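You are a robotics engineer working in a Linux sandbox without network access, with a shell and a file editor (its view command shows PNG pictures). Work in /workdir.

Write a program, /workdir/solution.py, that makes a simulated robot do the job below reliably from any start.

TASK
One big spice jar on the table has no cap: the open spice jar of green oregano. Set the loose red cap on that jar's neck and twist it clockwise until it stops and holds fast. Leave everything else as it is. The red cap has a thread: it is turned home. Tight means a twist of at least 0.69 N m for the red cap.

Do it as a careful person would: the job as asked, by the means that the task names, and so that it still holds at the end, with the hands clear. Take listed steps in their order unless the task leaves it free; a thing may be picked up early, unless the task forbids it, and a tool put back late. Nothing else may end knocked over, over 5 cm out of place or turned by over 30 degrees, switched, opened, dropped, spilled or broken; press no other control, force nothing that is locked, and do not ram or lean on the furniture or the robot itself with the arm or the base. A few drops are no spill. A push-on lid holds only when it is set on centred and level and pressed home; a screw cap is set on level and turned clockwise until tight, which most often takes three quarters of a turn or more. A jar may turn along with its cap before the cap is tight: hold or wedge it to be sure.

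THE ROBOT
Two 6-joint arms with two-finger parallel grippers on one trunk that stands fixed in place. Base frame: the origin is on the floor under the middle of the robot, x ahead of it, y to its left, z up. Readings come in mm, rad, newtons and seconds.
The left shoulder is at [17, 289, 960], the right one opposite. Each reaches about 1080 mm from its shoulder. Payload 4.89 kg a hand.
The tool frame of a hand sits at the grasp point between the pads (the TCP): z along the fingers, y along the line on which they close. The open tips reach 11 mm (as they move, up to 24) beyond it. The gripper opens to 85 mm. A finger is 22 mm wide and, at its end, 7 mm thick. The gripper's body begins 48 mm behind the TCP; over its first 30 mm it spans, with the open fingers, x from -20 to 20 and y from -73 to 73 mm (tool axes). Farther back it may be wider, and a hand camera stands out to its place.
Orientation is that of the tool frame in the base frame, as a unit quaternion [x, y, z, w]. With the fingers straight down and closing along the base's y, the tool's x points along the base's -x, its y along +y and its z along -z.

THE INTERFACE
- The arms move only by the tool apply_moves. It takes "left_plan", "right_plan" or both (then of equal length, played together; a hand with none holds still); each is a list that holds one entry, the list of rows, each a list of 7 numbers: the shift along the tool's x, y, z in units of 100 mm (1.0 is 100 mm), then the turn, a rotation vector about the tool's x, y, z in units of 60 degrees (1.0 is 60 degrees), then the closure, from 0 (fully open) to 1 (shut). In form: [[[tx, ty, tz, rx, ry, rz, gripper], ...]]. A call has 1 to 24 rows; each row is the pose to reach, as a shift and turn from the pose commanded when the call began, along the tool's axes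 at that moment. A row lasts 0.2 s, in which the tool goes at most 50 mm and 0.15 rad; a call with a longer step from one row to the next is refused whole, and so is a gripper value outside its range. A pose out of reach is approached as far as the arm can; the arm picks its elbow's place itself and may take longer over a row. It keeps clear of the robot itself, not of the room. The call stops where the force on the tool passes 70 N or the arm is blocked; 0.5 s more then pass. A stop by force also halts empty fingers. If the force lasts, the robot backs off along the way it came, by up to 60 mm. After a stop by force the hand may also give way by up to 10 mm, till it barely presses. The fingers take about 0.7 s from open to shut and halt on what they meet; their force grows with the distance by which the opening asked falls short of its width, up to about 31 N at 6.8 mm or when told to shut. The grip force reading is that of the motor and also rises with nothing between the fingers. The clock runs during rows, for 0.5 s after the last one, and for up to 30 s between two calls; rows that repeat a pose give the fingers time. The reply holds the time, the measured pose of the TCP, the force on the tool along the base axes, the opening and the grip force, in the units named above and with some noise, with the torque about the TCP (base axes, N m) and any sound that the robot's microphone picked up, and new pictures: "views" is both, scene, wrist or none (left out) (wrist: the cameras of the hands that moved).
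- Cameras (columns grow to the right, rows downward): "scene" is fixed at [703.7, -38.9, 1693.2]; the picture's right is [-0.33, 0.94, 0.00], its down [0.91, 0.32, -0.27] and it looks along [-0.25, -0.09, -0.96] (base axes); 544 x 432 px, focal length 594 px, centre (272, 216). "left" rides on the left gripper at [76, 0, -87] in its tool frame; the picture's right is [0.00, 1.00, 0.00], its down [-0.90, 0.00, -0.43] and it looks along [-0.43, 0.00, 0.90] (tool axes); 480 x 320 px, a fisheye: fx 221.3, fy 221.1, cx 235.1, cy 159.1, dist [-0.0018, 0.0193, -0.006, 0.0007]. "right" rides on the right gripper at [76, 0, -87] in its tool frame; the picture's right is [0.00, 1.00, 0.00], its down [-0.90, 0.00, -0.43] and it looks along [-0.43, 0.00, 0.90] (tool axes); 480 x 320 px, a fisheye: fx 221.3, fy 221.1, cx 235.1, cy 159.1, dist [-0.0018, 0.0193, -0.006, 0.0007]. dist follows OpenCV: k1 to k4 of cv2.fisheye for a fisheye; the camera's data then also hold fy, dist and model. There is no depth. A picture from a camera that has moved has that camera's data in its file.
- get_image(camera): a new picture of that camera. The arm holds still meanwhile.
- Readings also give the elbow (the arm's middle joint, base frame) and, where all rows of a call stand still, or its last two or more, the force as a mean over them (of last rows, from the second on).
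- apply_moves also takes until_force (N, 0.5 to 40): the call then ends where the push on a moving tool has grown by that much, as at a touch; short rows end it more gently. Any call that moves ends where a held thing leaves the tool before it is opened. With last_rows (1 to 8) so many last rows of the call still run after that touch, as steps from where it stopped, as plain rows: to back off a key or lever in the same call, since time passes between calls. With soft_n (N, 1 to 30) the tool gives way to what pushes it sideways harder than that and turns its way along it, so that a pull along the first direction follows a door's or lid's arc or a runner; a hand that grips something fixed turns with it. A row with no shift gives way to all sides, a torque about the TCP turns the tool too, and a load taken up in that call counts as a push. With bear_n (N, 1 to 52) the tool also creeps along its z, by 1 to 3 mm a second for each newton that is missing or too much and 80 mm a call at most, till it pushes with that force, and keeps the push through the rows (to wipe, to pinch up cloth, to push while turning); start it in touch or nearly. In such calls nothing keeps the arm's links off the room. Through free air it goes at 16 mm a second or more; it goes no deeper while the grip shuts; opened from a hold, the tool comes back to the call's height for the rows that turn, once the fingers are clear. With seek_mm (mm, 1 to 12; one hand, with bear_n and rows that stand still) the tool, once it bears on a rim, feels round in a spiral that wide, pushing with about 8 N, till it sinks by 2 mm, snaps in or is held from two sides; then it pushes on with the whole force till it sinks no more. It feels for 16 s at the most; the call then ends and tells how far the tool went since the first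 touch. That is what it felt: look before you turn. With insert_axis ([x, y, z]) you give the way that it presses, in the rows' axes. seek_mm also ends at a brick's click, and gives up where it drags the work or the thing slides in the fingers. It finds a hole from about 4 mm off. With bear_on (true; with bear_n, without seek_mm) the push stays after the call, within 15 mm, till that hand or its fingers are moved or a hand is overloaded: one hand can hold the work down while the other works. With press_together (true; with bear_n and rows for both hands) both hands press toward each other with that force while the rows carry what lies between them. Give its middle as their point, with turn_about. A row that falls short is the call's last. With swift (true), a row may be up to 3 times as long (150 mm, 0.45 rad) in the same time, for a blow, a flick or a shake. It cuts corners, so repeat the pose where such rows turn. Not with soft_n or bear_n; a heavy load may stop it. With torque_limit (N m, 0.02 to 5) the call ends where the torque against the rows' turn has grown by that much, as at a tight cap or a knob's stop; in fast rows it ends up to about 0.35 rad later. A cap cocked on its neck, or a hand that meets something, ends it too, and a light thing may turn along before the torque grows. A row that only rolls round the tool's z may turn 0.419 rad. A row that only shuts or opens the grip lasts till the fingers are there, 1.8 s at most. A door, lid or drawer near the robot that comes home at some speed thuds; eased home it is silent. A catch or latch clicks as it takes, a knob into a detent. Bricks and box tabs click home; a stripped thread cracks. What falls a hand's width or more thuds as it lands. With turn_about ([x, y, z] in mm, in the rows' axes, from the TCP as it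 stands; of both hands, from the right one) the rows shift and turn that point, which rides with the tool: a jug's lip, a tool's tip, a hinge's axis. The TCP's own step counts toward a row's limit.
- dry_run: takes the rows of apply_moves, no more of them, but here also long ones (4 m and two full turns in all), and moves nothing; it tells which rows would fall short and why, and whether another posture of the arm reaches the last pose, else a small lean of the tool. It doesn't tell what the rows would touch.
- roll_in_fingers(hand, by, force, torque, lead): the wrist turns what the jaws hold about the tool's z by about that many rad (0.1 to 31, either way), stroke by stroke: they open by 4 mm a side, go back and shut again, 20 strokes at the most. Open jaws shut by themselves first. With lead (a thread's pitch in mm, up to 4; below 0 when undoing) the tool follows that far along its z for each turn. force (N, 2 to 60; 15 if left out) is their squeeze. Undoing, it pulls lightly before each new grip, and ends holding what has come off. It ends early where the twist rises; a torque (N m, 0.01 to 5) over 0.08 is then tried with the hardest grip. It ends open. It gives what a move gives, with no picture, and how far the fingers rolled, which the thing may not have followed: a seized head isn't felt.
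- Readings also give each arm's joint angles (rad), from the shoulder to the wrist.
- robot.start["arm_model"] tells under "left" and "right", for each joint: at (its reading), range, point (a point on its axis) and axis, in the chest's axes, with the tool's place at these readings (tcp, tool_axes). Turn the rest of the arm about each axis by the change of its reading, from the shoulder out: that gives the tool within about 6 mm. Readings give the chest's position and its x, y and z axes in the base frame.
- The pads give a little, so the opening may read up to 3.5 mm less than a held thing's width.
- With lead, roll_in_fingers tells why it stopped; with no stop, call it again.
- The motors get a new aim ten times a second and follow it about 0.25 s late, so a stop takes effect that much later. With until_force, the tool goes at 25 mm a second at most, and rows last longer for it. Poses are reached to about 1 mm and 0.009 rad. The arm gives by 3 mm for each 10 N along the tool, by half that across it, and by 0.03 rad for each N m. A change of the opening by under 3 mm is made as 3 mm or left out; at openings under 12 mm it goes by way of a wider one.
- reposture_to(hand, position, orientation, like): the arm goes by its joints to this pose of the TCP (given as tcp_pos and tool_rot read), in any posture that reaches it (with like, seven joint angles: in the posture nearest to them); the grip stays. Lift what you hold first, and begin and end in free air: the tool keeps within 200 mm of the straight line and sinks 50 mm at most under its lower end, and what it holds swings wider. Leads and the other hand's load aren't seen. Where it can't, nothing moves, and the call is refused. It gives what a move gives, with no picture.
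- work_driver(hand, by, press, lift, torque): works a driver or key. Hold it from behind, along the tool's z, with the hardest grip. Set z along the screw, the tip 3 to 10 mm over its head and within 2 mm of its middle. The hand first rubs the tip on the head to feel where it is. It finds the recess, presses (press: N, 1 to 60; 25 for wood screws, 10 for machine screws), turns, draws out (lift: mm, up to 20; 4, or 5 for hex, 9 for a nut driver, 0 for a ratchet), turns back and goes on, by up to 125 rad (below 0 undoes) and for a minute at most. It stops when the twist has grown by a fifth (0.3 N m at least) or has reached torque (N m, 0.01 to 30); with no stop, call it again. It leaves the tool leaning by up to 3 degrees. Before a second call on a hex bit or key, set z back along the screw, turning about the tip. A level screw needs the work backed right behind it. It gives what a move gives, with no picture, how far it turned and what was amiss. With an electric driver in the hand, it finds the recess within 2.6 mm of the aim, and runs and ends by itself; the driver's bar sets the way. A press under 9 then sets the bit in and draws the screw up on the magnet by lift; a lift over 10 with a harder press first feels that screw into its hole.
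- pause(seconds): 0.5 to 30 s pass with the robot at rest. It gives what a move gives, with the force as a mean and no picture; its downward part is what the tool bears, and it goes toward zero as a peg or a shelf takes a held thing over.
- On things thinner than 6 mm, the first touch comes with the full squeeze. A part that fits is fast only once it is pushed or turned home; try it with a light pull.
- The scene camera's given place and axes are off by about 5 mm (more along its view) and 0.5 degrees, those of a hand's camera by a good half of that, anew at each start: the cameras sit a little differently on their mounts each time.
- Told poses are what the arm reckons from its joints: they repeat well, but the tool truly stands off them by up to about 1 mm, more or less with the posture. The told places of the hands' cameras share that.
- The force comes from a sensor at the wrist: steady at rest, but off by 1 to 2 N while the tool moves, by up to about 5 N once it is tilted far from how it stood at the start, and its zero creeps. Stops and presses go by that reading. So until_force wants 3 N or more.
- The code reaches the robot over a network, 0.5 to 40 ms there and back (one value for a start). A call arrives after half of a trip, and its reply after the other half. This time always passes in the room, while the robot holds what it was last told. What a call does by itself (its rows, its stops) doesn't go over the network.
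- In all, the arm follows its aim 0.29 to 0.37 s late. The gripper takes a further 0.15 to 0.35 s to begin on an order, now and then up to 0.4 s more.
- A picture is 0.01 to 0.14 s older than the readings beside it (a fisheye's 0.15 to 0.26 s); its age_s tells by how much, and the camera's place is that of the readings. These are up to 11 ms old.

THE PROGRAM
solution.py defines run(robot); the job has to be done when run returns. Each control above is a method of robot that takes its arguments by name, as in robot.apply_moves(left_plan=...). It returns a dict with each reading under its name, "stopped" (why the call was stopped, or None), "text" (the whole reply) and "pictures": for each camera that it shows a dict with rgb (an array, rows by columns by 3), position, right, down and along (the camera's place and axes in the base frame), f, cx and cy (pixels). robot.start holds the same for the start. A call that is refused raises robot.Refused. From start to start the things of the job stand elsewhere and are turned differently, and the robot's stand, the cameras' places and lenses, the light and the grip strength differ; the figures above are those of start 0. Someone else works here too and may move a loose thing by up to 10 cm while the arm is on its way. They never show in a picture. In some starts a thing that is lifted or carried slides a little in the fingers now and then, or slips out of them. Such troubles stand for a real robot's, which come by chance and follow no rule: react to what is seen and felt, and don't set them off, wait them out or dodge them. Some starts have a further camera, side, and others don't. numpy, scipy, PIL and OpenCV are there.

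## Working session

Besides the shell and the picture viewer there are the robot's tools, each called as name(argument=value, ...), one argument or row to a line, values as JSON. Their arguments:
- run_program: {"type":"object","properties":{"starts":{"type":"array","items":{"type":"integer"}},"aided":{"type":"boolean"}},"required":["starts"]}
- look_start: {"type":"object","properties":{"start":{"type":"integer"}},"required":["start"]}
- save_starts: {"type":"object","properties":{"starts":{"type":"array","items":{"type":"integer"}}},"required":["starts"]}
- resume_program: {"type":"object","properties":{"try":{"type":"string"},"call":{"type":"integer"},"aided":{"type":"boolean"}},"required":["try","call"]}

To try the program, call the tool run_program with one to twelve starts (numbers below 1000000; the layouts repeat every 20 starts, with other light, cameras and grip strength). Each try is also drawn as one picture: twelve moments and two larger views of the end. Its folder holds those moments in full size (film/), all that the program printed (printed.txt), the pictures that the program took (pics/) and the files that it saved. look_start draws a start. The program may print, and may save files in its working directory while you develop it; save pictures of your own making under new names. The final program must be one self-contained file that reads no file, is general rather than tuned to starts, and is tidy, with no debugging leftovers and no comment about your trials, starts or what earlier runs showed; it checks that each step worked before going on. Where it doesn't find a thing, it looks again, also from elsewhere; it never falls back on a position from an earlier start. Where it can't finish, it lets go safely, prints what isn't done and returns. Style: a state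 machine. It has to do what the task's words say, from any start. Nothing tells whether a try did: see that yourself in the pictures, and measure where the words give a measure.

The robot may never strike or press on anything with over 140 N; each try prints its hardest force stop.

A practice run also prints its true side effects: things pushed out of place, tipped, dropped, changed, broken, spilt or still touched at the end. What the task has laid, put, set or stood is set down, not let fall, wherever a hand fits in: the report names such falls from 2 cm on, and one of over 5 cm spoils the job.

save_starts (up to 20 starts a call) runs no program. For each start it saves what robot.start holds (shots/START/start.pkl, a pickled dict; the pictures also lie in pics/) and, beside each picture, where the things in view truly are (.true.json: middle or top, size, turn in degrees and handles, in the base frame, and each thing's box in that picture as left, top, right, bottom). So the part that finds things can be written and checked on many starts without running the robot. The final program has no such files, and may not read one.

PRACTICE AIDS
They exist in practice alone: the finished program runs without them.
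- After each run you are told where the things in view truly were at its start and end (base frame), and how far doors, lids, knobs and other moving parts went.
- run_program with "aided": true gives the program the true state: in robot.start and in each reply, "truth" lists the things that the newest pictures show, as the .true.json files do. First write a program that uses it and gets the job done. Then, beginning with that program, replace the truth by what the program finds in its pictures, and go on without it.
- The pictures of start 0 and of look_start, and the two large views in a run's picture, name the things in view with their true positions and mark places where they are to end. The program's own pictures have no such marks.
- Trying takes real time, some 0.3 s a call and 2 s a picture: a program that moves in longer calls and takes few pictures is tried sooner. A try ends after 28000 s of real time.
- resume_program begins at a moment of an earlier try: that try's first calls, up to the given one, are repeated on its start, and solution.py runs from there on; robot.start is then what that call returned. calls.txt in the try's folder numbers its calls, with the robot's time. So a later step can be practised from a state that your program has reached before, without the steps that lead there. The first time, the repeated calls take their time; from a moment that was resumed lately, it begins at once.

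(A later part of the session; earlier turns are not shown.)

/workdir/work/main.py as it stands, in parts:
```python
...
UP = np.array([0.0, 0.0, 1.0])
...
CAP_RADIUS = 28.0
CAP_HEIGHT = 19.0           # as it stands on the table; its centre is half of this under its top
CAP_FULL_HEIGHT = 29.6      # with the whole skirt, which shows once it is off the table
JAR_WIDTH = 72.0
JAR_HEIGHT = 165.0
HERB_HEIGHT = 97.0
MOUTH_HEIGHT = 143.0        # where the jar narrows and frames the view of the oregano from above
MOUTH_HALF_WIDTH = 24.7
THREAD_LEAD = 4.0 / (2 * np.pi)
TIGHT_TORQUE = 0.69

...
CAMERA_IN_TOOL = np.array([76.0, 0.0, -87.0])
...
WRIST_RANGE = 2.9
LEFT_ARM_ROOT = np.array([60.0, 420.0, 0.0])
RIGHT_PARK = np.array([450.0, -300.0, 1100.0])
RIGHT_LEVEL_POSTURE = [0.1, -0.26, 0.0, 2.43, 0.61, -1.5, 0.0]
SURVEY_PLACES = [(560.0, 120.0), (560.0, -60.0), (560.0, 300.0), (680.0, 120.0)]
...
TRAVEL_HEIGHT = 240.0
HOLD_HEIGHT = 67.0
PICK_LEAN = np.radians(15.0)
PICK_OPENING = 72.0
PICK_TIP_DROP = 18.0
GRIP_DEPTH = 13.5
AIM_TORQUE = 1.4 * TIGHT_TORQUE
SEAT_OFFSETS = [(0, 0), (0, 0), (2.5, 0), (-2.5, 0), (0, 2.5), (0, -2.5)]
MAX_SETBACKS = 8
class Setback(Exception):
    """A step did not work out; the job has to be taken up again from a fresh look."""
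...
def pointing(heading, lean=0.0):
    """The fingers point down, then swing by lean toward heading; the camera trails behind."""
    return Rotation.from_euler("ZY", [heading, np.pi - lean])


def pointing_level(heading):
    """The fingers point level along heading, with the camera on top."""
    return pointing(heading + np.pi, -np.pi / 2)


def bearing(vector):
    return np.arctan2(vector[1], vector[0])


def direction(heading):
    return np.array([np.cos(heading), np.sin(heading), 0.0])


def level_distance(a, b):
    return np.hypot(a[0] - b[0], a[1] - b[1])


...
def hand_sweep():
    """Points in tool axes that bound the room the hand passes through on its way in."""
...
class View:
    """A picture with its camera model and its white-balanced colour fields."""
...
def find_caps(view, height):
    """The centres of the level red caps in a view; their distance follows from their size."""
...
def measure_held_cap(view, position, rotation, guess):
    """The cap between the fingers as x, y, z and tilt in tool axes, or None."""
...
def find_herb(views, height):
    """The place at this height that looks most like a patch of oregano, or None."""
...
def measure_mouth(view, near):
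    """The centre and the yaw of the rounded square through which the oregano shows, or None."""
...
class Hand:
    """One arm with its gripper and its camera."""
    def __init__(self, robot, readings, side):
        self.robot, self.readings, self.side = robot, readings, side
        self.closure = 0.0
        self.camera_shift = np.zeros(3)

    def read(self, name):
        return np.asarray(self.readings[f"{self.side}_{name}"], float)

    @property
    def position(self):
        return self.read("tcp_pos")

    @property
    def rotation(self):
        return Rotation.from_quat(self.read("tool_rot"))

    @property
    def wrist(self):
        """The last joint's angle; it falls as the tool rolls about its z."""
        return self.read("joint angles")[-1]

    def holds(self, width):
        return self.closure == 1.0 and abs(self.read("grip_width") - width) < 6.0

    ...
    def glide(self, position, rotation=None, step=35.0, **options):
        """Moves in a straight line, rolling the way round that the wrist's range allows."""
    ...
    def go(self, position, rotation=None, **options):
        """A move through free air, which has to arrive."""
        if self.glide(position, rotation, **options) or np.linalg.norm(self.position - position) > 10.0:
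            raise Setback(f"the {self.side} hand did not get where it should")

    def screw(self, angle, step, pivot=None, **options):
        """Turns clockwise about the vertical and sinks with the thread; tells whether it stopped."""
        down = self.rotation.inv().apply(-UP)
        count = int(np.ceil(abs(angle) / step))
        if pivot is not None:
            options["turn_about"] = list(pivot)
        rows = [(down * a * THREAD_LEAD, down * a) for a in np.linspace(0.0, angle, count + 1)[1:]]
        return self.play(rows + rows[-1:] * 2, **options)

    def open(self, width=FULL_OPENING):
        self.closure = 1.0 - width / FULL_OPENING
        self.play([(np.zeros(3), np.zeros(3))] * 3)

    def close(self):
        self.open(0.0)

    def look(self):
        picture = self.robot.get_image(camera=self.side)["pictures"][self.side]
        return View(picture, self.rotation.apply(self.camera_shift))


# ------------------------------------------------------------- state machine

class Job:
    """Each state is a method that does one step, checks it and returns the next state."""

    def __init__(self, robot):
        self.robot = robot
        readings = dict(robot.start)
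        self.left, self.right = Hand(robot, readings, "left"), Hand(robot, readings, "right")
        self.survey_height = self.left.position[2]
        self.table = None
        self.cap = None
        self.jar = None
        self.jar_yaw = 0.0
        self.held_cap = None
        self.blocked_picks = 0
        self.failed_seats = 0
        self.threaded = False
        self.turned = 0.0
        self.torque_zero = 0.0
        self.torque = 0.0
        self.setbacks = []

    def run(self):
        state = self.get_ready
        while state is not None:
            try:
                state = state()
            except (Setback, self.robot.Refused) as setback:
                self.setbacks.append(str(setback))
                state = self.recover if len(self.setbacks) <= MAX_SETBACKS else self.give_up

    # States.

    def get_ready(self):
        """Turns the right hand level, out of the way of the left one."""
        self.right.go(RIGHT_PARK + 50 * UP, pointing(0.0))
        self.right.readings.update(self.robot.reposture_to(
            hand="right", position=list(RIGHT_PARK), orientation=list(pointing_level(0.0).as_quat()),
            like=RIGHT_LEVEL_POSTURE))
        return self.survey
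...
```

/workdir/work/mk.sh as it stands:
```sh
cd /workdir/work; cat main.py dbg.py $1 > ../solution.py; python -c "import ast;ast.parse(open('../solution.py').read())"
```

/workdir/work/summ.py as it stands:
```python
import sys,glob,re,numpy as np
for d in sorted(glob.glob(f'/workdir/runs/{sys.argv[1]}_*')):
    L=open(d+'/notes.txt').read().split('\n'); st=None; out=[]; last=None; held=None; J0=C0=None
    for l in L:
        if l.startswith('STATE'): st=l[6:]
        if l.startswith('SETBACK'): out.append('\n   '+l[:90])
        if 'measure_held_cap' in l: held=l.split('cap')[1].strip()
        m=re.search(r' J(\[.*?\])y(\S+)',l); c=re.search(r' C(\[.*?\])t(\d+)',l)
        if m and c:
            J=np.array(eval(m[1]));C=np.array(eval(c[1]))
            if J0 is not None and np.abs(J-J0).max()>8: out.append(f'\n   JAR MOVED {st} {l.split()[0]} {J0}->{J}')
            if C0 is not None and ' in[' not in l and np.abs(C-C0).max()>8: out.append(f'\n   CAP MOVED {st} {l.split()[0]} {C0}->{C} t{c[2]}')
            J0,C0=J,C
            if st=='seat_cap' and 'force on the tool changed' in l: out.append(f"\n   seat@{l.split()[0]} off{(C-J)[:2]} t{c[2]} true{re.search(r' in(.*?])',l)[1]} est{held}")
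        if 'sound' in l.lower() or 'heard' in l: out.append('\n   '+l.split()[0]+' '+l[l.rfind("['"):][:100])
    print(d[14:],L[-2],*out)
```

run_program(
  starts=[11,12,13,15,16,17],
  aided=true,
)

```text
start 11: the program ran to its end; ended at 170 s after 90 calls; force stops 0; side effects: none; picture: runs/012_start11/film.png
truly, at the start (base frame, mm): big spice jar middle [632.0, -67.0, 842.0], turned -173.0 degrees; red cap middle [700.0, -315.0, 935.0], turned -164.0 degrees; lid middle [785.0, -365.0, 988.0], turned -130.0 degrees; red cap middle [692.0, -235.0, 935.0], turned -172.0 degrees; big spice jar middle [700.0, -315.0, 842.0], turned -164.0 degrees; big spice jar middle [692.0, -235.0, 842.0], turned -172.0 degrees; vinegar bottle middle [785.0, -365.0, 876.0], turned -130.0 degrees; flatbread press lid middle [667.0, -530.0, 886.0], turned to 0.0 degrees (shut 0.0, open 60.0); white cap middle [865.0, -565.0, 1029.0], turned -160.0 degrees; round flatbread press middle [679.0, -553.0, 891.0], turned -152.0 degrees; clear food tub middle [797.0, -172.0, 820.0], turned 180.0 degrees; small pot lid middle [765.0, -25.0, 893.0], turned 180.0 degrees; clear bag middle [885.0, -275.0, 808.0]; napkin ring middle [859.0, -275.0, 777.0], turned -180.0 degrees; gallon jug middle [869.0, -578.0, 891.0], turned -160.0 degrees; napkin ring middle [911.0, -275.0, 777.0], turned 180.0 degrees
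truly, at the end (base frame, mm): big spice jar middle [632.0, -67.0, 842.0], turned -173.0 degrees; red cap middle [632.0, -67.0, 935.0], turned -77.0 degrees; red cap middle [700.0, -315.0, 935.0], turned -164.0 degrees; red cap middle [692.0, -235.0, 935.0], turned -172.0 degrees; lid middle [785.0, -365.0, 988.0], turned -130.0 degrees; big spice jar middle [700.0, -315.0, 842.0], turned -164.0 degrees; big spice jar middle [692.0, -235.0, 842.0], turned -172.0 degrees; small pot lid middle [765.0, -25.0, 893.0], turned 180.0 degrees; flatbread press lid middle [667.0, -530.0, 886.0], turned to 0.0 degrees (shut 0.0, open 60.0); slotted wooden block middle [818.0, 180.0, 852.0], turned 179.0 degrees; vinegar bottle middle [785.0, -365.0, 876.0], turned -130.0 degrees; round flatbread press middle [679.0, -553.0, 891.0], turned -152.0 degrees; steel pot middle [765.0, -25.0, 817.0], turned 180.0 degrees
truly, parts that move: flatbread press lid turns from 0 (shut) to 60 (open) degrees: 0 at the start, 0 to 0 on the way, 0 at the end
Done: the cap is on the jar, turned by 247 degrees and tightened with 0.95 N m.

start 12: the program ran to its end; ended at 173 s after 91 calls; force stops 0; side effects: none; picture: runs/012_start12/film.png
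truly, at the start (base frame, mm): big spice jar middle [675.0, 47.0, 842.0], turned -85.0 degrees; red cap middle [742.0, -135.0, 935.0], turned -172.0 degrees; red cap middle [750.0, -215.0, 935.0], turned -164.0 degrees; lid middle [835.0, -265.0, 988.0], turned -130.0 degrees; big spice jar middle [742.0, -135.0, 842.0], turned -172.0 degrees; big spice jar middle [750.0, -215.0, 842.0], turned -164.0 degrees; flatbread press lid middle [717.0, -430.0, 886.0], turned to 0.0 degrees (shut 0.0, open 60.0); slotted wooden block middle [868.0, 280.0, 852.0], turned 179.0 degrees; vinegar bottle middle [835.0, -265.0, 876.0], turned -130.0 degrees; red cap middle [700.0, 150.0, 769.0], turned 180.0 degrees
truly, at the end (base frame, mm): big spice jar middle [676.0, 45.0, 842.0], turned -87.0 degrees; red cap middle [676.0, 45.0, 935.0], turned -59.0 degrees; red cap middle [750.0, -215.0, 935.0], turned -164.0 degrees; small pot lid middle [815.0, 75.0, 893.0], turned 180.0 degrees; flatbread press lid middle [717.0, -430.0, 886.0], turned to 0.0 degrees (shut 0.0, open 60.0); red cap middle [742.0, -135.0, 935.0], turned -172.0 degrees; lid middle [835.0, -265.0, 988.0], turned -130.0 degrees; round flatbread press middle [729.0, -453.0, 891.0], turned -152.0 degrees; big spice jar middle [750.0, -215.0, 842.0], turned -164.0 degrees; steel pot middle [815.0, 75.0, 817.0], turned 180.0 degrees; big spice jar middle [742.0, -135.0, 842.0], turned -172.0 degrees; slotted wooden block middle [868.0, 280.0, 852.0], turned 179.0 degrees
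truly, parts that move: flatbread press lid turns from 0 (shut) to 60 (open) degrees: 0 at the start, 0 to 0 on the way, 0 at the end
Done: the cap is on the jar, turned by 246 degrees and tightened with 0.98 N m.

start 13: the program ran to its end; ended at 171 s after 93 calls; force stops 0; side effects: none; picture: runs/012_start13/film.png
truly, at the start (base frame, mm): big spice jar middle [679.0, -81.0, 842.0], turned -174.0 degrees; red cap middle [742.0, -235.0, 935.0], turned -172.0 degrees; red cap middle [750.0, -315.0, 935.0], turned -164.0 degrees; lid middle [835.0, -365.0, 988.0], turned -130.0 degrees; big spice jar middle [742.0, -235.0, 842.0], turned -172.0 degrees; big spice jar middle [750.0, -315.0, 842.0], turned -164.0 degrees; small pot lid middle [815.0, -25.0, 893.0], turned 180.0 degrees; vinegar bottle middle [835.0, -365.0, 876.0], turned -130.0 degrees; clear food tub middle [847.0, -172.0, 820.0], turned 180.0 degrees; flatbread press lid middle [717.0, -530.0, 886.0], turned to 0.0 degrees (shut 0.0, open 60.0); steel pot middle [815.0, -25.0, 817.0], turned 180.0 degrees; red cap middle [700.0, 50.0, 769.0], turned 180.0 degrees; round flatbread press middle [729.0, -553.0, 891.0], turned -152.0 degrees
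truly, at the end (base frame, mm): big spice jar middle [678.0, -81.0, 842.0], turned -174.0 degrees; red cap middle [678.0, -81.0, 935.0], turned -75.0 degrees; red cap middle [742.0, -235.0, 935.0], turned -172.0 degrees; red cap middle [750.0, -315.0, 935.0], turned -164.0 degrees; big spice jar middle [742.0, -235.0, 842.0], turned -172.0 degrees; big spice jar middle [750.0, -315.0, 842.0], turned -164.0 degrees; lid middle [835.0, -365.0, 988.0], turned -130.0 degrees; small pot lid middle [815.0, -25.0, 893.0], turned 180.0 degrees; flatbread press lid middle [717.0, -530.0, 886.0], turned to 0.0 degrees (shut 0.0, open 60.0)
truly, parts that move: flatbread press lid turns from 0 (shut) to 60 (open) degrees: 0 at the start, 0 to 0 on the way, 0 at the end
Done: the cap is on the jar, turned by 247 degrees and tightened with 0.96 N m.

start 15: the program ran to its end; ended at 170 s after 92 calls; force stops 0; side effects: none; picture: runs/012_start15/film.png
truly, at the start (base frame, mm): big spice jar middle [632.0, -78.0, 842.0], turned 175.0 degrees; red cap middle [692.0, -185.0, 935.0], turned -172.0 degrees; red cap middle [700.0, -265.0, 935.0], turned -164.0 degrees; lid middle [785.0, -315.0, 988.0], turned -130.0 degrees; big spice jar middle [692.0, -185.0, 842.0], turned -172.0 degrees; big spice jar middle [700.0, -265.0, 842.0], turned -164.0 degrees; flatbread press lid middle [667.0, -480.0, 886.0], turned to 0.0 degrees (shut 0.0, open 60.0); small pot lid middle [765.0, 25.0, 893.0], turned 180.0 degrees; red cap middle [650.0, 100.0, 769.0], turned 180.0 degrees; vinegar bottle middle [785.0, -315.0, 876.0], turned -130.0 degrees; slotted wooden block middle [818.0, 230.0, 852.0], turned 179.0 degrees; round flatbread press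 middle [679.0, -503.0, 891.0], turned -152.0 degrees
truly, at the end (base frame, mm): big spice jar middle [633.0, -78.0, 842.0], turned 175.0 degrees; red cap middle [633.0, -78.0, 935.0], turned -82.0 degrees; red cap middle [700.0, -265.0, 935.0], turned -164.0 degrees; red cap middle [692.0, -185.0, 935.0], turned -172.0 degrees; small pot lid middle [765.0, 25.0, 893.0], turned 180.0 degrees; lid middle [785.0, -315.0, 988.0], turned -130.0 degrees; flatbread press lid middle [667.0, -480.0, 886.0], turned to 0.0 degrees (shut 0.0, open 60.0); big spice jar middle [700.0, -265.0, 842.0], turned -164.0 degrees; big spice jar middle [692.0, -185.0, 842.0], turned -172.0 degrees; round flatbread press middle [679.0, -503.0, 891.0], turned -152.0 degrees; steel pot middle [765.0, 25.0, 817.0], turned 180.0 degrees; slotted wooden block middle [818.0, 230.0, 852.0], turned 179.0 degrees; vinegar bottle middle [785.0, -315.0, 876.0], turned -130.0 degrees
truly, parts that move: flatbread press lid turns from 0 (shut) to 60 (open) degrees: 0 at the start, 0 to 0 on the way, 0 at the end
Done: the cap is on the jar, turned by 246 degrees and tightened with 0.91 N m.

start 16: the program ran to its end; ended at 168 s after 92 calls; force stops 0; side effects: none; picture: runs/012_start16/film.png
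truly, at the start (base frame, mm): big spice jar middle [626.0, 20.0, 842.0], turned -96.0 degrees; red cap middle [692.0, -135.0, 935.0], turned -172.0 degrees; red cap middle [700.0, -215.0, 935.0], turned -164.0 degrees; lid middle [785.0, -265.0, 988.0], turned -130.0 degrees; big spice jar middle [692.0, -135.0, 842.0], turned -172.0 degrees; big spice jar middle [700.0, -215.0, 842.0], turned -164.0 degrees; small pot lid middle [765.0, 75.0, 893.0], turned -180.0 degrees; red cap middle [650.0, 150.0, 769.0], turned -180.0 degrees; slotted wooden block middle [818.0, 280.0, 852.0], turned 179.0 degrees; vinegar bottle middle [785.0, -265.0, 876.0], turned -130.0 degrees; flatbread press lid middle [667.0, -430.0, 886.0], turned to 0.0 degrees (shut 0.0, open 60.0); clear food tub middle [797.0, -72.0, 820.0], turned -180.0 degrees; steel pot middle [765.0, 75.0, 817.0], turned -180.0 degrees; round flatbread press middle [680.0, -453.0, 891.0], turned -152.0 degrees
truly, at the end (base frame, mm): big spice jar middle [626.0, 20.0, 842.0], turned -97.0 degrees; red cap middle [626.0, 20.0, 935.0], turned -64.0 degrees; red cap middle [700.0, -215.0, 935.0], turned -164.0 degrees; small pot lid middle [765.0, 75.0, 893.0], turned -180.0 degrees; flatbread press lid middle [667.0, -430.0, 886.0], turned to 0.0 degrees (shut 0.0, open 60.0); red cap middle [692.0, -135.0, 935.0], turned -172.0 degrees; lid middle [785.0, -265.0, 988.0], turned -130.0 degrees; round flatbread press middle [680.0, -453.0, 891.0], turned -152.0 degrees; big spice jar middle [700.0, -215.0, 842.0], turned -164.0 degrees; steel pot middle [765.0, 75.0, 817.0], turned -180.0 degrees; big spice jar middle [692.0, -135.0, 842.0], turned -172.0 degrees; vinegar bottle middle [785.0, -265.0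, 876.0], turned -130.0 degrees; slotted wooden block middle [818.0, 280.0, 852.0], turned 179.0 degrees; clear food tub middle [797.0, -72.0, 820.0], turned -180.0 degrees
truly, parts that move: flatbread press lid turns from 0 (shut) to 60 (open) degrees: 0 at the start, 0 to 0 on the way, 0 at the end
Done: the cap is on the jar, turned by 247 degrees and tightened with 0.97 N m.

start 17: the program ran to its end; ended at 172 s after 91 calls; force stops 0; side effects: none; picture: runs/012_start17/film.png
truly, at the start (base frame, mm): big spice jar middle [637.0, -61.0, 842.0], turned 87.0 degrees; red cap middle [700.0, -315.0, 935.0], turned -164.0 degrees; lid middle [785.0, -365.0, 988.0], turned -130.0 degrees; red cap middle [692.0, -235.0, 935.0], turned -172.0 degrees; flatbread press lid middle [667.0, -530.0, 886.0], turned to 0.0 degrees (shut 0.0, open 60.0); big spice jar middle [700.0, -315.0, 842.0], turned -164.0 degrees; vinegar bottle middle [785.0, -365.0, 876.0], turned -130.0 degrees; big spice jar middle [692.0, -235.0, 842.0], turned -172.0 degrees; round flatbread press middle [679.0, -553.0, 891.0], turned -152.0 degrees; white cap middle [865.0, -565.0, 1029.0], turned -160.0 degrees; clear food tub middle [797.0, -172.0, 820.0], turned 180.0 degrees; gallon jug middle [869.0, -578.0, 891.0], turned -160.0 degrees; small pot lid middle [765.0, -25.0, 893.0], turned 180.0 degrees; clear bag middle [885.0, -275.0, 808.0]; red cap middle [650.0, 50.0, 769.0], turned 180.0 degrees; napkin ring middle [859.0, -275.0, 777.0], turned -180.0 degrees
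truly, at the end (base frame, mm): big spice jar middle [637.0, -62.0, 842.0], turned 86.0 degrees; red cap middle [637.0, -62.0, 935.0], turned -86.0 degrees; red cap middle [692.0, -235.0, 935.0], turned -172.0 degrees; red cap middle [700.0, -315.0, 935.0], turned -164.0 degrees; lid middle [785.0, -365.0, 988.0], turned -130.0 degrees; big spice jar middle [692.0, -235.0, 842.0], turned -172.0 degrees; big spice jar middle [700.0, -315.0, 842.0], turned -164.0 degrees; small pot lid middle [765.0, -25.0, 893.0], turned 180.0 degrees; flatbread press lid middle [667.0, -530.0, 886.0], turned to 0.0 degrees (shut 0.0, open 60.0); slotted wooden block middle [818.0, 180.0, 852.0], turned 179.0 degrees; vinegar bottle middle [785.0, -365.0, 876.0], turned -130.0 degrees; steel pot middle [765.0, -25.0, 817.0], turned 180.0 degrees; round flatbread press middle [679.0, -553.0, 891.0], turned -152.0 degrees
truly, parts that move: flatbread press lid turns from 0 (shut) to 60 (open) degrees: 0 at the start, 0 to 0 on the way, 0 at the end
Done: the cap is on the jar, turned by 248 degrees and tightened with 0.98 N m.
```

```bash
cd /workdir/work; python summ.py 012
```

```text
012_start11 shift [3.3 2.6 0. ] failed seats 0 
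   seat@40 off[0 0] t0 true[ 1.6  0.1 13.4] est[ 1.1 -0.1 16. ] 14.2 share 0.92
012_start12 shift [ 1.4 -1.1  0. ] failed seats 0 
   seat@42 off[0 0] t0 true[ 0.7  1.2 16.3] est[-0.5  0.6 20.2] 14.7 share 0.92
012_start13 shift [ 1.  -3.9  0. ] failed seats 0 
   seat@42 off[0 1] t0 true[ 0.2  0.5 13.4] est[ 0.3 -0.8 17. ] 14.4 share 0.95
012_start15 shift [-0.7 -0.7 -0. ] failed seats 0 
   seat@40 off[1 0] t0 true[ 0.7  0.  14.4] est[ 1.1  1.  17.3] 14.1 share 0.76
012_start16 shift [-1.3  3.3 -0. ] failed seats 0 
   seat@42 off[0 0] t0 true[ 0.5  0.2 15.7] est[ 0.3  0.  17.4] 15.1 share 0.90
012_start17 shift [-2.  3. -0.] failed seats 0 
   seat@42 off[ 0 -1] t0 true[ 0.2 -0.1 17.6] est[ 1.1 -0.1 19.2] 13.3 share 0.90
```

```bash
cd /workdir/runs; for s in 15 11; do awk '/STATE seat_cap/{f=1} f' 012_start$s/notes.txt | grep -v "pic#" | sed -e 's/ rw[0-9.]*//' -e 's/stopped in row/STOP/' | cut -c1-165 | awk 'NR>7' | head -75; break; done; echo; for s in 11 12 13 16 17; do awk '/STATE tighten/{f=1} /STATE let_go/{f=0} f' 012_start$s/notes.txt | grep -o " T[-0-9.]*" | tr -d '\n'; echo; done
```

```text
      measure_held_cap [ 1.   1.1 17.2] 13.4 share 0.76
  38 t65.4  L[632.9 -75.  967.6] w55.5 F[-0.4  0.2 -0.3] T0.01 q-0.74 J[632, -78, 843]y175 C[633, -78, 954]t2y177 in[ 0.3 -0.9 13.9]  
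      measure_held_cap [ 1.1  1.  17.3] 14.1 share 0.76
  40 t67.8  L[632.2 -75.5 953.2] w55.5 F[-0.8 -0.4 -1.7] T0.01 q-0.74 J[632, -78, 844]y175 C[633, -78, 939]t0y176 in[ 0.7  0.  14.4] STOP 9 (left hand): the force on
  41 t70.8  L[635.5 -75.9 951.6] w55.5 F[-2.8  0.   6.4] T0.03 q-1.778 J[633, -78, 843]y175 C[634, -78, 938]t0y119 in[ 0.6  0.2 13.8]  
  42 t72.0  L[636.3 -75.8 951.6] w55.5 F[-2.6 -0.3  5.1] T0.04 q-1.78 J[633, -78, 843]y175 C[634, -78, 938]t0y119 in[ 0.1 -0.3 14. ]  
  43 t73.3  L[635.6 -76.4 952. ] w55.5 F[-2.   0.4  3.2] T-0.03 q-1.777 J[633, -78, 843]y175 C[634, -78, 938]t0y119 in[ 1.  -0.2 14.1]  
  44 t74.5  L[636.3 -76.2 952.7] w55.5 F[-2.4 -0.3 -0.2] T-0.01 q-1.778 J[633, -78, 844]y175 C[634, -78, 938]t1y119 in[ 0.6 -0.6 15. ]  
  45 t75.8  L[635.8 -76.4 953.2] w55.5 F[-1.3 -0.3 -4.2] T-0.02 q-1.777 J[633, -78, 844]y175 C[634, -78, 939]t0y119 in[ 0.9 -0.3 14.4]  
  46 t77.0  L[635.9 -76.3 954. ] w55.5 F[-1.6  0.1 -6.8] T-0.01 q-1.777 J[633, -78, 845]y175 C[634, -78, 940]t0y119 in[ 0.7 -0.3 14.2]  
STATE regrip_cap
  47 t79.9  L[635.3 -76.1 952.2] w78.4 F[-0.5 -0.6 -0.4] T0.0 q-1.777 J[633, -78, 843]y175 C[633, -78, 938]t0y119 in[ 0.4 -0.5 14.5]  
  48 t81.3  L[636.2 -76.1 996.1] w78.4 F[-0.5  0.3 -0.2] T0.01 q-1.778 J[633, -78, 843]y175 C[633, -78, 938]t0y119  
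  49 t86.7  L[635.  -76.8 990.4] w78.4 F[-0.3 -0.3  0.3] T-0.01 q1.087 J[633, -78, 843]y175 C[633, -78, 938]t0y119  
  50 t90.4  L[634.1 -77.6 986.6] w78.4 F[ 0.3 -0.1  0.2] T-0.01 q2.779 J[633, -78, 843]y175 C[633, -78, 938]t0y119  
  51 t91.6  L[634.3 -77.6 982.3] w78.4 F[ 0.  -0.2  0.5] T0.0 q2.779 J[633, -78, 843]y175 C[633, -78, 938]t0y119  
  52 t94.0  L[633.8 -77.8 950.3] w78.4 F[0.1 0.3 0.4] T0.01 q2.779 J[633, -78, 843]y175 C[633, -78, 938]t0y119 in[-0.3  0.8 12.3]  
  53 t95.9  L[633.8 -78.  950.7] w55.2 F[-0.2 -0.3  0.4] T0.01 q2.779 J[633, -78, 843]y175 C[634, -78, 938]t1y119 in[ 0.1 -0.2 12.7]  
STATE run_cap_down
  54 t101.3  L[633.9 -78.2 949.9] w55.2 F[-0.6  0.3  2.5] T0.05 q2.018 J[633, -78, 843]y175 C[634, -78, 937]t1y76 in[-0.3 -0.2 12.9]  
STATE run_cap_down
  55 t106.7  L[633.5 -77.9 949.7] w55.2 F[-0.9 -1.7  1.2] T0.05 q1.244 J[633, -78, 843]y175 C[633, -78, 937]t0y31 in[ 0.4  0.2 12.7]  
STATE run_cap_down
  56 t112.2  L[633.2 -77.9 949.3] w55.2 F[-0.5 -2.6  0.7] T0.03 q0.475 J[633, -78, 843]y175 C[633, -78, 937]t0y-13 in[ 0.1 -0.1 12.3]  
STATE run_cap_down
  57 t117.6  L[632.8 -77.9 948.5] w55.2 F[-1.5 -2.2  1.1] T0.04 q-0.291 J[633, -77, 843]y175 C[633, -78, 936]t0y-57 in[-0.3  0.1 12.5]  
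STATE run_cap_down
  58 t119.7  L[633.1 -78.4 948.2] w55.2 F[-0.2 -0.2  0.2] T-0.3 q-0.51 J[633, -78, 843]y175 C[633, -78, 936]t0y-69 in[ 0.3  0.1 12.2] STOP 8 (left hand): the torque 
STATE tighten
  59 t120.9  L[633.2 -78.3 948.1] w55.2 F[ 0.  -0.3  0. ] T-0.1 q-0.517 J[633, -78, 843]y175 C[633, -78, 936]t0y-70 in[ 0.3 -0.  12.1]  
  60 t122.1  L[633.2 -78.3 948. ] w55.2 F[ 0.3 -0.1  0.2] T0.05 q-0.524 J[633, -78, 843]y175 C[633, -78, 936]t0y-70 in[ 0.3 -0.  12. ]  
  61 t123.4  L[633.2 -78.3 948. ] w55.2 F[0.  0.1 0.1] T0.28 q-0.532 J[633, -78, 843]y174 C[633, -78, 936]t0y-71 in[ 0.3 -0.  12. ]  
  62 t124.6  L[633.2 -78.3 948. ] w55.2 F[0.4 0.2 0.6] T0.3 q-0.539 J[633, -78, 843]y174 C[633, -78, 936]t0y-71 in[ 0.3 -0.  12. ]  
  63 t125.8  L[633.2 -78.4 948. ] w55.2 F[0.1 0.2 0. ] T0.35 q-0.553 J[633, -78, 843]y174 C[633, -78, 936]t0y-72 in[ 0.4  0.  12. ]  
  64 t127.1  L[633.3 -78.4 948. ] w55.2 F[ 0.  -0.3  0.4] T0.37 q-0.564 J[633, -78, 843]y174 C[633, -78, 936]t0y-73 in[ 0.4 -0.1 12. ]  
  65 t128.3  L[633.3 -78.4 948. ] w55.2 F[-0.1 -0.2 -0.3] T0.41 q-0.574 J[633, -78, 843]y174 C[633, -78, 936]t0y-73 in[ 0.4 -0.1 12. ]  
  66 t129.5  L[633.3 -78.4 948. ] w55.2 F[ 0.2 -0.7  0.2] T0.44 q-0.586 J[633, -78, 843]y174 C[633, -78, 936]t0y-74 in[ 0.4 -0.1 12. ]  
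  67 t130.8  L[633.3 -78.4 948. ] w55.2 F[-0.1 -0.3  0.4] T0.47 q-0.6 J[633, -78, 843]y174 C[633, -78, 936]t0y-75 in[ 0.4 -0.1 12. ]  
  68 t132.0  L[633.3 -78.4 948. ] w55.2 F[-0.3 -0.4 -0.1] T0.51 q-0.611 J[633, -78, 843]y174 C[633, -78, 936]t0y-75 in[ 0.4 -0.1 12. ]  
  69 t133.2  L[633.5 -78.3 947.9] w55.2 F[-0.3 -0.4 -0.3] T0.53 q-0.62 J[633, -78, 843]y174 C[633, -78, 936]t0y-76 in[ 0.4 -0.3 11.9]  
  70 t134.5  L[633.5 -78.3 947.9] w55.2 F[-0.3  0.3  0.1] T0.56 q-0.63 J[633, -78, 843]y174 C[633, -78, 936]t0y-76 in[ 0.4 -0.3 11.9]  
  71 t135.7  L[633.5 -78.3 947.9] w55.2 F[ 0.  -0.2 -0.2] T0.57 q-0.639 J[633, -78, 843]y174 C[633, -78, 936]t0y-77 in[ 0.4 -0.3 11.9]  
  72 t136.9  L[633.5 -78.3 947.9] w55.2 F[ 0.  -0.2 -0.3] T0.64 q-0.656 J[633, -78, 843]y174 C[633, -78, 936]t0y-78 in[ 0.4 -0.3 11.9]  
  73 t138.2  L[633.5 -78.3 947.9] w55.2 F[-0.7 -0.3  0.4] T0.63 q-0.663 J[633, -78, 843]y174 C[633, -78, 936]t0y-78 in[ 0.4 -0.3 11.9]  
  74 t139.4  L[633.5 -78.3 947.8] w55.2 F[-0.3 -0.3  0.4] T0.7 q-0.679 J[633, -78, 843]y174 C[633, -78, 936]t0y-79 in[ 0.4 -0.3 11.8]  
  75 t140.6  L[633.6 -78.3 947.9] w55.2 F[ 0.1 -0.2  0.4] T0.7 q-0.682 J[633, -78, 843]y174 C[633, -78, 936]t0y-79 in[ 0.4 -0.4 11.9]  
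  76 t141.9  L[633.6 -78.3 947.8] w55.2 F[-0.7 -0.3  0.6] T0.74 q-0.696 J[633, -78, 843]y174 C[633, -78, 936]t0y-80 in[ 0.4 -0.4 11.8]  
  77 t143.1  L[633.6 -78.3 947.8] w55.2 F[-0.4 -0.1  0.2] T0.77 q-0.709 J[633, -78, 843]y173 C[633, -78, 936]t0y-81 in[ 0.4 -0.4 11.8]  
  78 t144.3  L[633.6 -78.3 947.9] w55.2 F[-0.7 -0.4 -0.2] T0.8 q-0.719 J[633, -78, 843]y173 C[633, -78, 936]t0y-81 in[ 0.4 -0.4 11.9]  
  79 t145.6  L[633.6 -78.3 947.8] w55.2 F[-0.7 -0.8  0.1] T0.82 q-0.73 J[633, -78, 843]y173 C[633, -78, 936]t0y-82 in[ 0.4 -0.4 11.8]  
  80 t146.8  L[633.4 -78.2 947.9] w55.2 F[-0.8 -0.7  0.6] T0.88 q-0.745 J[633, -78, 843]y173 C[633, -78, 936]t0y-83 in[ 0.2 -0.3 11.9]  
  81 t148.0  L[633.4 -78.2 947.8] w55.2 F[-0.6 -0.6  0.2] T0.9 q-0.752 J[633, -78, 843]y173 C[633, -78, 936]t0y-83 in[ 0.2 -0.3 11.8]  
  82 t149.3  L[633.5 -78.2 947.8] w55.2 F[-0.4 -0.5  0.4] T0.92 q-0.759 J[633, -78, 843]y173 C[633, -78, 936]t0y-84 in[ 0.2 -0.4 11.8]  
  83 t150.5  L[633.5 -78.2 947.9] w55.2 F[-0.7 -0.6 -0.2] T0.96 q-0.775 J[633, -78, 843]y173 C[633, -78, 936]t0y-84 in[ 0.2 -0.4 11.9]  
STATE let_go
  84 t152.3  L[633.5 -78.3 947.9] w71.9 F[ 0.1  0.  -0.1] T-0.01 q-0.801 J[633, -78, 843]y175 C[633, -78, 936]t0y-82 in[ 0.3 -0.4 11.9]  
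  85 t154.0  L[ 633.5  -78.3 1000.5] w71.9 F[0.  0.2 0.1] T-0.02 q-0.801 J[633, -78, 843]y175 C[633, -78, 936]t0y-82  
  86 t155.6 R[634.7 -77.3 828.1][ 1.1 -1.7 -0.3] L[ 633.5  -78.4 1000.5] w71.9 F[-0.1  0.  -0.2] T-0.02 q-0.801 J[633, -78, 842]y175 C[633, -78, 935]t0y-82  
  87 t158.4 R[505.  -64.  827.7][ 1.7 -1.3 -0.2] L[ 633.4  -78.4 1000.5] w71.9 F[ 0.2 -0.1 -0.3] T-0.02 q-0.801 J[633, -78, 842]y175 C[633, -78, 935]t0y-82  
  88 t160.5 R[505.2 -64.1 977.4][ 1.2 -0.6 -0.6] L[ 633.5  -78.4 1000.5] w71.9 F[-0.2 -0.1 -0.1] T-0.02 q-0.801 J[633, -78, 842]y175 C[633, -78, 935]t0y-82  
  89 t163.1 R[ 449.9 -300.1 1100.5][ 1.4 -0.4 -0.2] L[ 633.4  -78.7 1000.4] w71.9 F[ 0.2 -0.3  0.1] T-0.01 q-0.801 J[633, -78, 842]y175 C[633, -78, 935]t0y-82  
STATE verify
  90 t167.5  L[ 659.9  -47.5 1000. ] w71.9 F[ 0.  -0.2  0.3] T0.0 q1.34 J[633, -78, 842]y175 C[633, -78, 935]t0y-82  
      find_caps [array([634. , -77.4, 932.3])]
  92 t170.0  L[ 560.   120.8 1136.7] w71.9 F[ 0.2 -0.1 -0.4] T-0.01 q0.305 J[633, -78, 842]y175 C[633, -78, 935]t0y-82  
shift [-0.7 -0.7 -0. ] failed seats 0

 T0.08 T0.12 T0.35 T0.39 T0.41 T0.44 T0.49 T0.52 T0.54 T0.57 T0.57 T0.62 T0.64 T0.7 T0.73 T0.75 T0.8 T0.81 T0.85 T0.86 T0.9 T0.92 T0.97 T0.96 T1.02
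 T-0.07 T0.07 T0.3 T0.33 T0.36 T0.38 T0.41 T0.46 T0.48 T0.51 T0.55 T0.57 T0.61 T0.62 T0.68 T0.7 T0.74 T0.75 T0.77 T0.83 T0.85 T0.87 T0.92 T0.94
 T0.04 T0.31 T0.34 T0.37 T0.36 T0.4 T0.44 T0.49 T0.51 T0.54 T0.58 T0.6 T0.65 T0.68 T0.72 T0.72 T0.76 T0.79 T0.82 T0.84 T0.9 T0.9 T0.95 T0.97 T1.01
 T-0.06 T0.08 T0.34 T0.37 T0.4 T0.42 T0.45 T0.5 T0.54 T0.54 T0.58 T0.61 T0.64 T0.67 T0.69 T0.74 T0.77 T0.8 T0.84 T0.85 T0.88 T0.93 T0.94 T0.98
 T-0.18 T0.05 T0.23 T0.38 T0.43 T0.47 T0.49 T0.52 T0.54 T0.57 T0.62 T0.65 T0.67 T0.7 T0.73 T0.76 T0.79 T0.83 T0.85 T0.87 T0.91 T0.95 T0.96 T1.0
```

```bash
cd /workdir/work; python - <<'EOF'
s=open('main.py').read()
head=s[:s.index('# ------------------------------------------------------------- state machine')]
head=head.replace("""THREAD_LEAD = 4.0 / (2 * np.pi)
""","""SEAT_HEIGHT = 177.0         # of the cap's centre over the table when it sits on the neck
THREAD_LEAD = 4.0 / (2 * np.pi)
""").replace("AIM_TORQUE = 1.4 * TIGHT_TORQUE","AIM_TORQUE = 1.45 * TIGHT_TORQUE")
body='''# ------------------------------------------------------------- state machine

class Job:
    """Each state is a method that does one step, checks it and returns the next state."""

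    def __init__(self, robot):
        self.robot = robot
        readings = dict(robot.start)
        self.left, self.right = Hand(robot, readings, "left"), Hand(robot, readings, "right")
        self.survey_height = self.left.position[2]
        self.table = None           # its height, once it has been felt
        self.cap = None             # the cap's centre where it was last seen lying
        self.jar = None             # the middle of the jar's foot
        self.jar_yaw = 0.0
        self.picked_from = None     # the pose in which the cap was gripped
        self.held_cap = None        # x, y, z and tilt of the gripped cap in tool axes
        self.threaded = False
        self.turned = 0.0
        self.torque_zero = 0.0
        self.torque = 0.0
        self.blocked_picks = 0
        self.failed_seats = 0
        self.setbacks = []

    def run(self):
        state = self.get_ready
        while state is not None:
            try:
                state = state()
            except (Setback, self.robot.Refused) as setback:
                if state == self.give_up:
                    return
                self.setbacks.append(str(setback))
                state = self.recover if len(self.setbacks) <= MAX_SETBACKS else self.give_up

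    # States.

    def get_ready(self):
        """Turns the right hand level, out of the way of the left one."""
        if not self.right_is_level():
            self.right.go(RIGHT_PARK + 50.0 * UP, pointing(0.0))
            self.right.reposture(RIGHT_PARK, pointing_level(0.0), RIGHT_LEVEL_POSTURE)
        if not self.right_is_level():
            raise Setback("the right hand did not turn level")
        return self.survey

    def survey(self):
        """Finds the loose cap and the open jar roughly, looking from one place after another."""
        for place in SURVEY_PLACES:
            self.left.go(np.array([*place, self.survey_height]), pointing(0.0))
            view = self.left.look()
            if not self.carries_cap():
                self.cap = self.loose_cap(view)
                if self.cap is None:
                    continue
            table = self.cap[2] - CAP_HEIGHT / 2 if self.table is None else self.table
            scene = View(self.robot.get_image(camera="scene")["pictures"]["scene"])
            herb = find_herb([view, scene], table + HERB_HEIGHT)
            if herb is not None:
                self.jar = herb - HERB_HEIGHT * UP
                return self.measure_jar
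        raise Setback("the loose cap and the open jar were not both found")

    def measure_jar(self):
        """Looks into the jar with the hand turned both ways, which also shows how the camera sits."""
        if self.carries_cap():
            return self.hold_jar
        self.left.camera_shift = np.zeros(3)
        first = self.look_into_jar(np.pi / 2)
        second = self.look_into_jar(-np.pi / 2)
        if level_distance(first, second) > 20.0:
            raise Setback("the jar did not stay in its place")
        self.jar = (first + second) / 2
        self.left.camera_shift = self.left.rotation.inv().apply(self.jar - second)
        return self.pick_cap

    def pick_cap(self):
        """Comes down on the cap leaning away from the jar, feels for the table and grips."""
        rotation = self.pick_rotation()
        inward = rotation.apply(UP)
        self.left.open(PICK_OPENING)
        self.left.go(self.cap - TRAVEL_HEIGHT * inward, rotation)
        self.look_at_loose_cap(20.0)
        blocked = self.left.glide(self.cap - 90.0 * inward, step=5.0, until_force=5.0)
        if not blocked:
            self.look_at_loose_cap(8.0)
            self.left.go(self.cap - 90.0 * inward)
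            touched = self.left.glide(self.cap + 2.0 * inward, step=5.0, until_force=4.0)
            table = self.left.position[2] - PICK_TIP_DROP
            blocked = not touched or abs(table + CAP_HEIGHT / 2 - self.cap[2]) > 9.0
        if blocked:
            self.blocked_picks += 1
            raise Setback("the fingers did not reach the table beside the cap")
        self.table = self.jar[2] = table
        self.left.glide(self.left.position - 5.0 * inward)
        self.look_at_loose_cap(6.0)
        self.left.close()
        self.require_cap()
        self.picked_from = self.left.position, rotation
        self.held_cap = np.array([0.0, 0.0, GRIP_DEPTH, PICK_LEAN])
        self.left.go(self.cap - TRAVEL_HEIGHT * inward, step=20.0)
        self.require_cap()
        return self.hold_jar

    def hold_jar(self):
        """Takes the jar by two flat sides, with the left camera watching from above."""
        grasp = self.look_into_jar() + HOLD_HEIGHT * UP
        heading = (self.jar_yaw + np.radians(50)) % (np.pi / 2) - np.radians(50)
        inward = direction(heading)
        self.right.go(grasp - STAND_OFF * inward + 150.0 * UP, pointing_level(heading))
        self.right.go(grasp - STAND_OFF * inward)
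        self.right.go(grasp - 75.0 * inward)
        if level_distance(self.look_into_jar(), grasp) > 4.0:
            raise Setback("the jar did not stay in its place")
        self.right.go(grasp, step=5.0, until_force=8.0)
        self.right.close()
        if not self.holds_jar():
            raise Setback("the right hand did not get hold of the jar")
        return self.seat_cap

    def seat_cap(self):
        """Sets the cap level on the neck, starts the thread and tries it with a light pull."""
        self.require_cap()
        seat = self.look_into_jar() + [*SEAT_OFFSETS[self.failed_seats % len(SEAT_OFFSETS)], SEAT_HEIGHT]
        self.look_at_held_cap()
        self.bring_cap(seat + 45.0 * UP)
        for _ in range(4):
            self.bring_cap(seat + 15.0 * UP)
            if self.look_at_held_cap() < 1.0:
                break
        free_force = self.left.read("contact_force")[2]
        if not self.left.glide(self.left.position - 28.0 * UP, step=2.0, until_force=4.0):
            raise Setback("the cap met no neck")
        self.require_cap()
        self.turned = 1.0
        self.left.screw(self.turned, 0.1, turn_about=list(self.held_cap[:3]), bear_n=6.0, torque_limit=0.4)
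        self.threaded = self.resists_pull(free_force)
        if self.threaded:
            self.cap = self.jar + SEAT_HEIGHT * UP
            return self.regrip_cap
        self.failed_seats += 1
        if self.failed_seats % len(SEAT_OFFSETS) == 0:
            raise Setback("the thread did not catch")
        self.rise()
        return self.seat_cap

    def regrip_cap(self):
        """Takes the cap on the neck from straight above, with the wrist wound back."""
        self.left.open(78.0)
        self.left.glide(self.left.position + 40.0 * UP)
        self.left.go(self.cap + 50.0 * UP, pointing(self.left.heading + WRIST_RANGE - 0.3 - self.left.wrist))
        self.left.go(self.cap + GRIP_DEPTH * UP, step=5.0, until_force=5.0)
        self.torque_zero, free_force = self.left.read("wrist_torque")[2], self.left.read("contact_force")[2]
        self.left.close()
        self.require_cap()
        self.held_cap = np.array([0.0, 0.0, GRIP_DEPTH, 0.0])
        self.threaded = self.threaded or self.resists_pull(free_force)
        if self.threaded:
            return self.run_cap_down
        self.rise()
        return self.seat_cap

    def run_cap_down(self):
        """Turns the cap until the twist begins to rise."""
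        while self.left.wrist > 0.5 - WRIST_RANGE:
            if self.turned > 6 * np.pi:
                self.threaded, self.turned = False, 0.0
                raise Setback("the cap turns without getting tight")
            stopped = self.turn_cap(min(0.75, self.left.wrist + WRIST_RANGE - 0.4), torque_limit=0.2)
            if stopped or self.torque > 0.3:
                return self.tighten
        return self.regrip_cap

    def tighten(self):
        """Turns on in small steps until the measured twist is well over the one asked for."""
        most, turned_at_most = self.torque, self.turned
        while self.torque < AIM_TORQUE and self.turned < turned_at_most + 0.12:
            if self.left.wrist < -WRIST_RANGE:
                return self.regrip_cap
            self.turn_cap(np.clip((AIM_TORQUE - self.torque) / 12.0, 0.015, 0.035))
            if self.torque > most + 0.05:
                most, turned_at_most = self.torque, self.turned
        if self.torque < 0.3:
            return self.run_cap_down
        if self.torque < 1.15 * TIGHT_TORQUE:
            raise Setback("the grip slips before the cap is tight")
        return self.let_go

    def let_go(self):
        self.clear_left()
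        self.clear_right()
        return self.verify

    def verify(self):
        """Looks whether the cap sits on the jar now that both hands are off it."""
        if self.cap_on_jar(6.0) is None:
            raise Setback("the cap is not seen on the jar")
        self.left.glide(np.array([*SURVEY_PLACES[0], self.survey_height]), pointing(0.0))
        print(f"Done: the cap is on the jar, turned by {np.degrees(self.turned):.0f} degrees "
              f"and tightened with {self.torque:.2f} N m.")

    def recover(self):
        """Gets the hands into free air, keeping a carried cap, and takes the job up again."""
        if self.carries_cap() and not self.threaded:
            self.rise()
        else:
            self.threaded = False
            self.clear_left()
            self.cap = self.cap_on_jar(25.0) if self.holds_jar() else None
            if self.cap is not None:
                return self.regrip_cap
        self.clear_right()
        return self.get_ready

    def give_up(self):
        """Sets a carried cap back where it lay and takes both hands away."""
        print(f"Not done: the cap is not known to be tight on the jar, because {self.setbacks[-1]}.")
        if self.carries_cap() and not self.threaded:
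            position, rotation = self.picked_from
            inward = rotation.apply(UP)
            self.rise()
            self.clear_right()
            self.left.glide(position - (TRAVEL_HEIGHT - GRIP_DEPTH) * inward, rotation)
            self.left.glide(position + 10.0 * inward, step=5.0, until_force=4.0)
        self.clear_left()
        self.clear_right()

    # Looking and feeling.

    def loose_cap(self, view):
        """The lowest cap in the view, provided that it lies on the table."""
        caps = find_caps(view, CAP_HEIGHT)
        if self.table is not None:
            caps = [cap for cap in caps if abs(cap[2] - self.table) < 50.0]
        return min(caps, key=lambda cap: cap[2], default=None)

    def look_at_loose_cap(self, tolerance):
        seen = self.loose_cap(self.left.look())
        if seen is None or level_distance(seen, self.cap) > tolerance:
            raise Setback("the cap is not where it was seen")
        self.cap = seen

    def look_into_jar(self, turn=np.radians(120)):
        """Brings the left camera over the jar's axis and returns where the jar stands."""
        rotation = pointing(bearing(self.jar - LEFT_ARM_ROOT) + turn)
        camera = rotation.apply(CAMERA_IN_TOOL + self.left.camera_shift) * [1, 1, 0]
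        for _ in range(5):
            self.left.go(self.jar + TRAVEL_HEIGHT * UP - camera, rotation)
            view = self.left.look()
            near = find_herb([view], self.jar[2] + MOUTH_HEIGHT)
            mouth = None if near is None else measure_mouth(view, near)
            if mouth is None:
                break
            self.jar, self.jar_yaw = mouth[0] - MOUTH_HEIGHT * UP, mouth[1]
            if level_distance(self.jar, view.origin) < 4.0:
                return self.jar.copy()
        raise Setback("the open jar is not where it was seen")

    def look_at_held_cap(self):
        """Measures how the cap lies in the fingers and returns how far it has slid."""
        self.require_cap()
        held = measure_held_cap(self.left.look(), self.left.position, self.left.rotation, self.held_cap)
        if held is None:
            raise Setback("the cap is not seen in the fingers")
        held[1] = 0.0
        slide = np.linalg.norm((held - self.held_cap) * [1, 1, 1, CAP_RADIUS])
        self.held_cap = held
        return slide

    def cap_on_jar(self, tolerance):
        """The centre of a cap that is seen on the jar's neck, or None."""
        rotation = pointing(bearing(self.jar - LEFT_ARM_ROOT) + np.pi / 2)
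        self.left.go(self.jar + TRAVEL_HEIGHT * UP - rotation.apply([40.0, 0.0, 0.0]), rotation)
        seat = self.jar + SEAT_HEIGHT * UP
        for cap in find_caps(self.left.look(), CAP_FULL_HEIGHT):
            if level_distance(cap, seat) < tolerance and abs(cap[2] - seat[2]) < 15.0:
                return np.array([cap[0], cap[1], seat[2]])
        return None

    def right_is_level(self):
        return abs(self.right.rotation.apply(UP)[2]) < 0.1

    def holds_jar(self):
        return self.right.holds(JAR_WIDTH - 2.0)

    def carries_cap(self):
        return self.left.holds(2 * CAP_RADIUS - 1.0)

    def require_cap(self):
        if not self.carries_cap():
            raise Setback("the cap is not in the fingers")

    def resists_pull(self, free_force):
        """Lifts in small steps; a cap on its thread pulls back, a loose one comes along."""
        start = self.left.position[2]
        for _ in range(15):
            self.left.glide(self.left.position + 1.5 * UP)
            self.require_cap()
            if self.left.read("contact_force")[2] < free_force - 4.0:
                return True
            if self.left.position[2] > start + 6.0:
                break
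        return False

    # Moving.

    def pick_rotation(self):
        """A lean toward the open side, away from the jar and toward the robot, that clears the jar."""
        open_side = direction(bearing(self.cap - self.jar)) - 0.5 * direction(bearing(self.cap))
        choices = []
        for turn in np.radians([0, 35, -35, 70, -70, 105]):
            rotation = pointing(bearing(-open_side) + turn, PICK_LEAN)
            points = self.cap + rotation.apply(hand_sweep() - GRIP_DEPTH * UP) - self.jar
            low = Rotation.from_euler("z", -self.jar_yaw).apply(points[points[:, 2] < JAR_HEIGHT + 5.0])
            clearance = np.min(np.sum(low[:, :2] ** 4, axis=1) ** 0.25) - JAR_WIDTH / 2
            choices.append((min(clearance, 8.0), rotation))
        choices.sort(key=lambda choice: -choice[0])
        clear = [rotation for clearance, rotation in choices if clearance > 3.0] or [choices[0][1]]
        return clear[self.blocked_picks % len(clear)]

    def bring_cap(self, centre):
        """Brings the carried cap level to this place."""
        rotation = pointing(bearing(centre - LEFT_ARM_ROOT) + np.pi / 2, self.held_cap[3])
        self.left.go(centre - rotation.apply(self.held_cap[:3]), rotation, step=20.0)

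    def turn_cap(self, angle, **options):
        """Turns the gripped cap clockwise, notes the twist and tells whether the turn was stopped."""
        before = self.left.wrist
        stopped = self.left.screw(angle, 0.035, **options)
        self.require_cap()
        if not self.holds_jar():
            raise Setback("the right hand has lost the jar")
        self.turned += max(before - self.left.wrist, angle / 4)
        self.torque = self.left.read("wrist_torque")[2] - self.torque_zero
        return stopped

    def rise(self):
        """Draws the left hand back along its fingers to the height of travel."""
        missing = 0.0 if self.jar is None else self.jar[2] + TRAVEL_HEIGHT - self.left.position[2]
        if missing > 5.0:
            inward = self.left.rotation.apply(UP)
            self.left.glide(self.left.position + inward * missing / inward[2], step=20.0)

    def clear_left(self):
        self.left.open(PICK_OPENING)
        self.rise()

    def clear_right(self):
        """Opens the right hand, draws it straight back from the jar and parks it."""
        if self.jar is None or np.linalg.norm(self.right.position - RIGHT_PARK) < 10.0:
            return
        self.right.open()
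        inward = self.right.rotation.apply(UP)
        depth = np.clip(STAND_OFF + (self.right.position - self.jar) @ inward, 0.0, STAND_OFF)
        self.right.glide(self.right.position - depth * inward, step=15.0)
        self.right.glide(self.right.position + 150.0 * UP)
        self.right.glide(RIGHT_PARK, pointing_level(0.0))


def run(robot):
    Job(robot).run()
'''
def rep(a,b):
    global head
    assert a in head,a
    head=head.replace(a,b)
rep("HOLD_HEIGHT = 67.0\n","HOLD_HEIGHT = 67.0\nSTAND_OFF = 130.0\n")
rep('''    def screw(self, angle, step, pivot=None, **options):''','''    def reposture(self, position, rotation, like):
        self.readings.update(self.robot.reposture_to(
            hand=self.side, position=list(position), orientation=list(rotation.as_quat()), like=like))

    def screw(self, angle, step, **options):''')
rep('''        if pivot is not None:
            options["turn_about"] = list(pivot)
''','')
rep('''    @property
    def wrist(self):''','''    @property
    def heading(self):
        return bearing(self.rotation.apply([-1.0, 0.0, 0.0]))

    @property
    def wrist(self):''')
open('main.py','w').write(head+body)
EOF
sh mk.sh
```

```text
(no output)
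```

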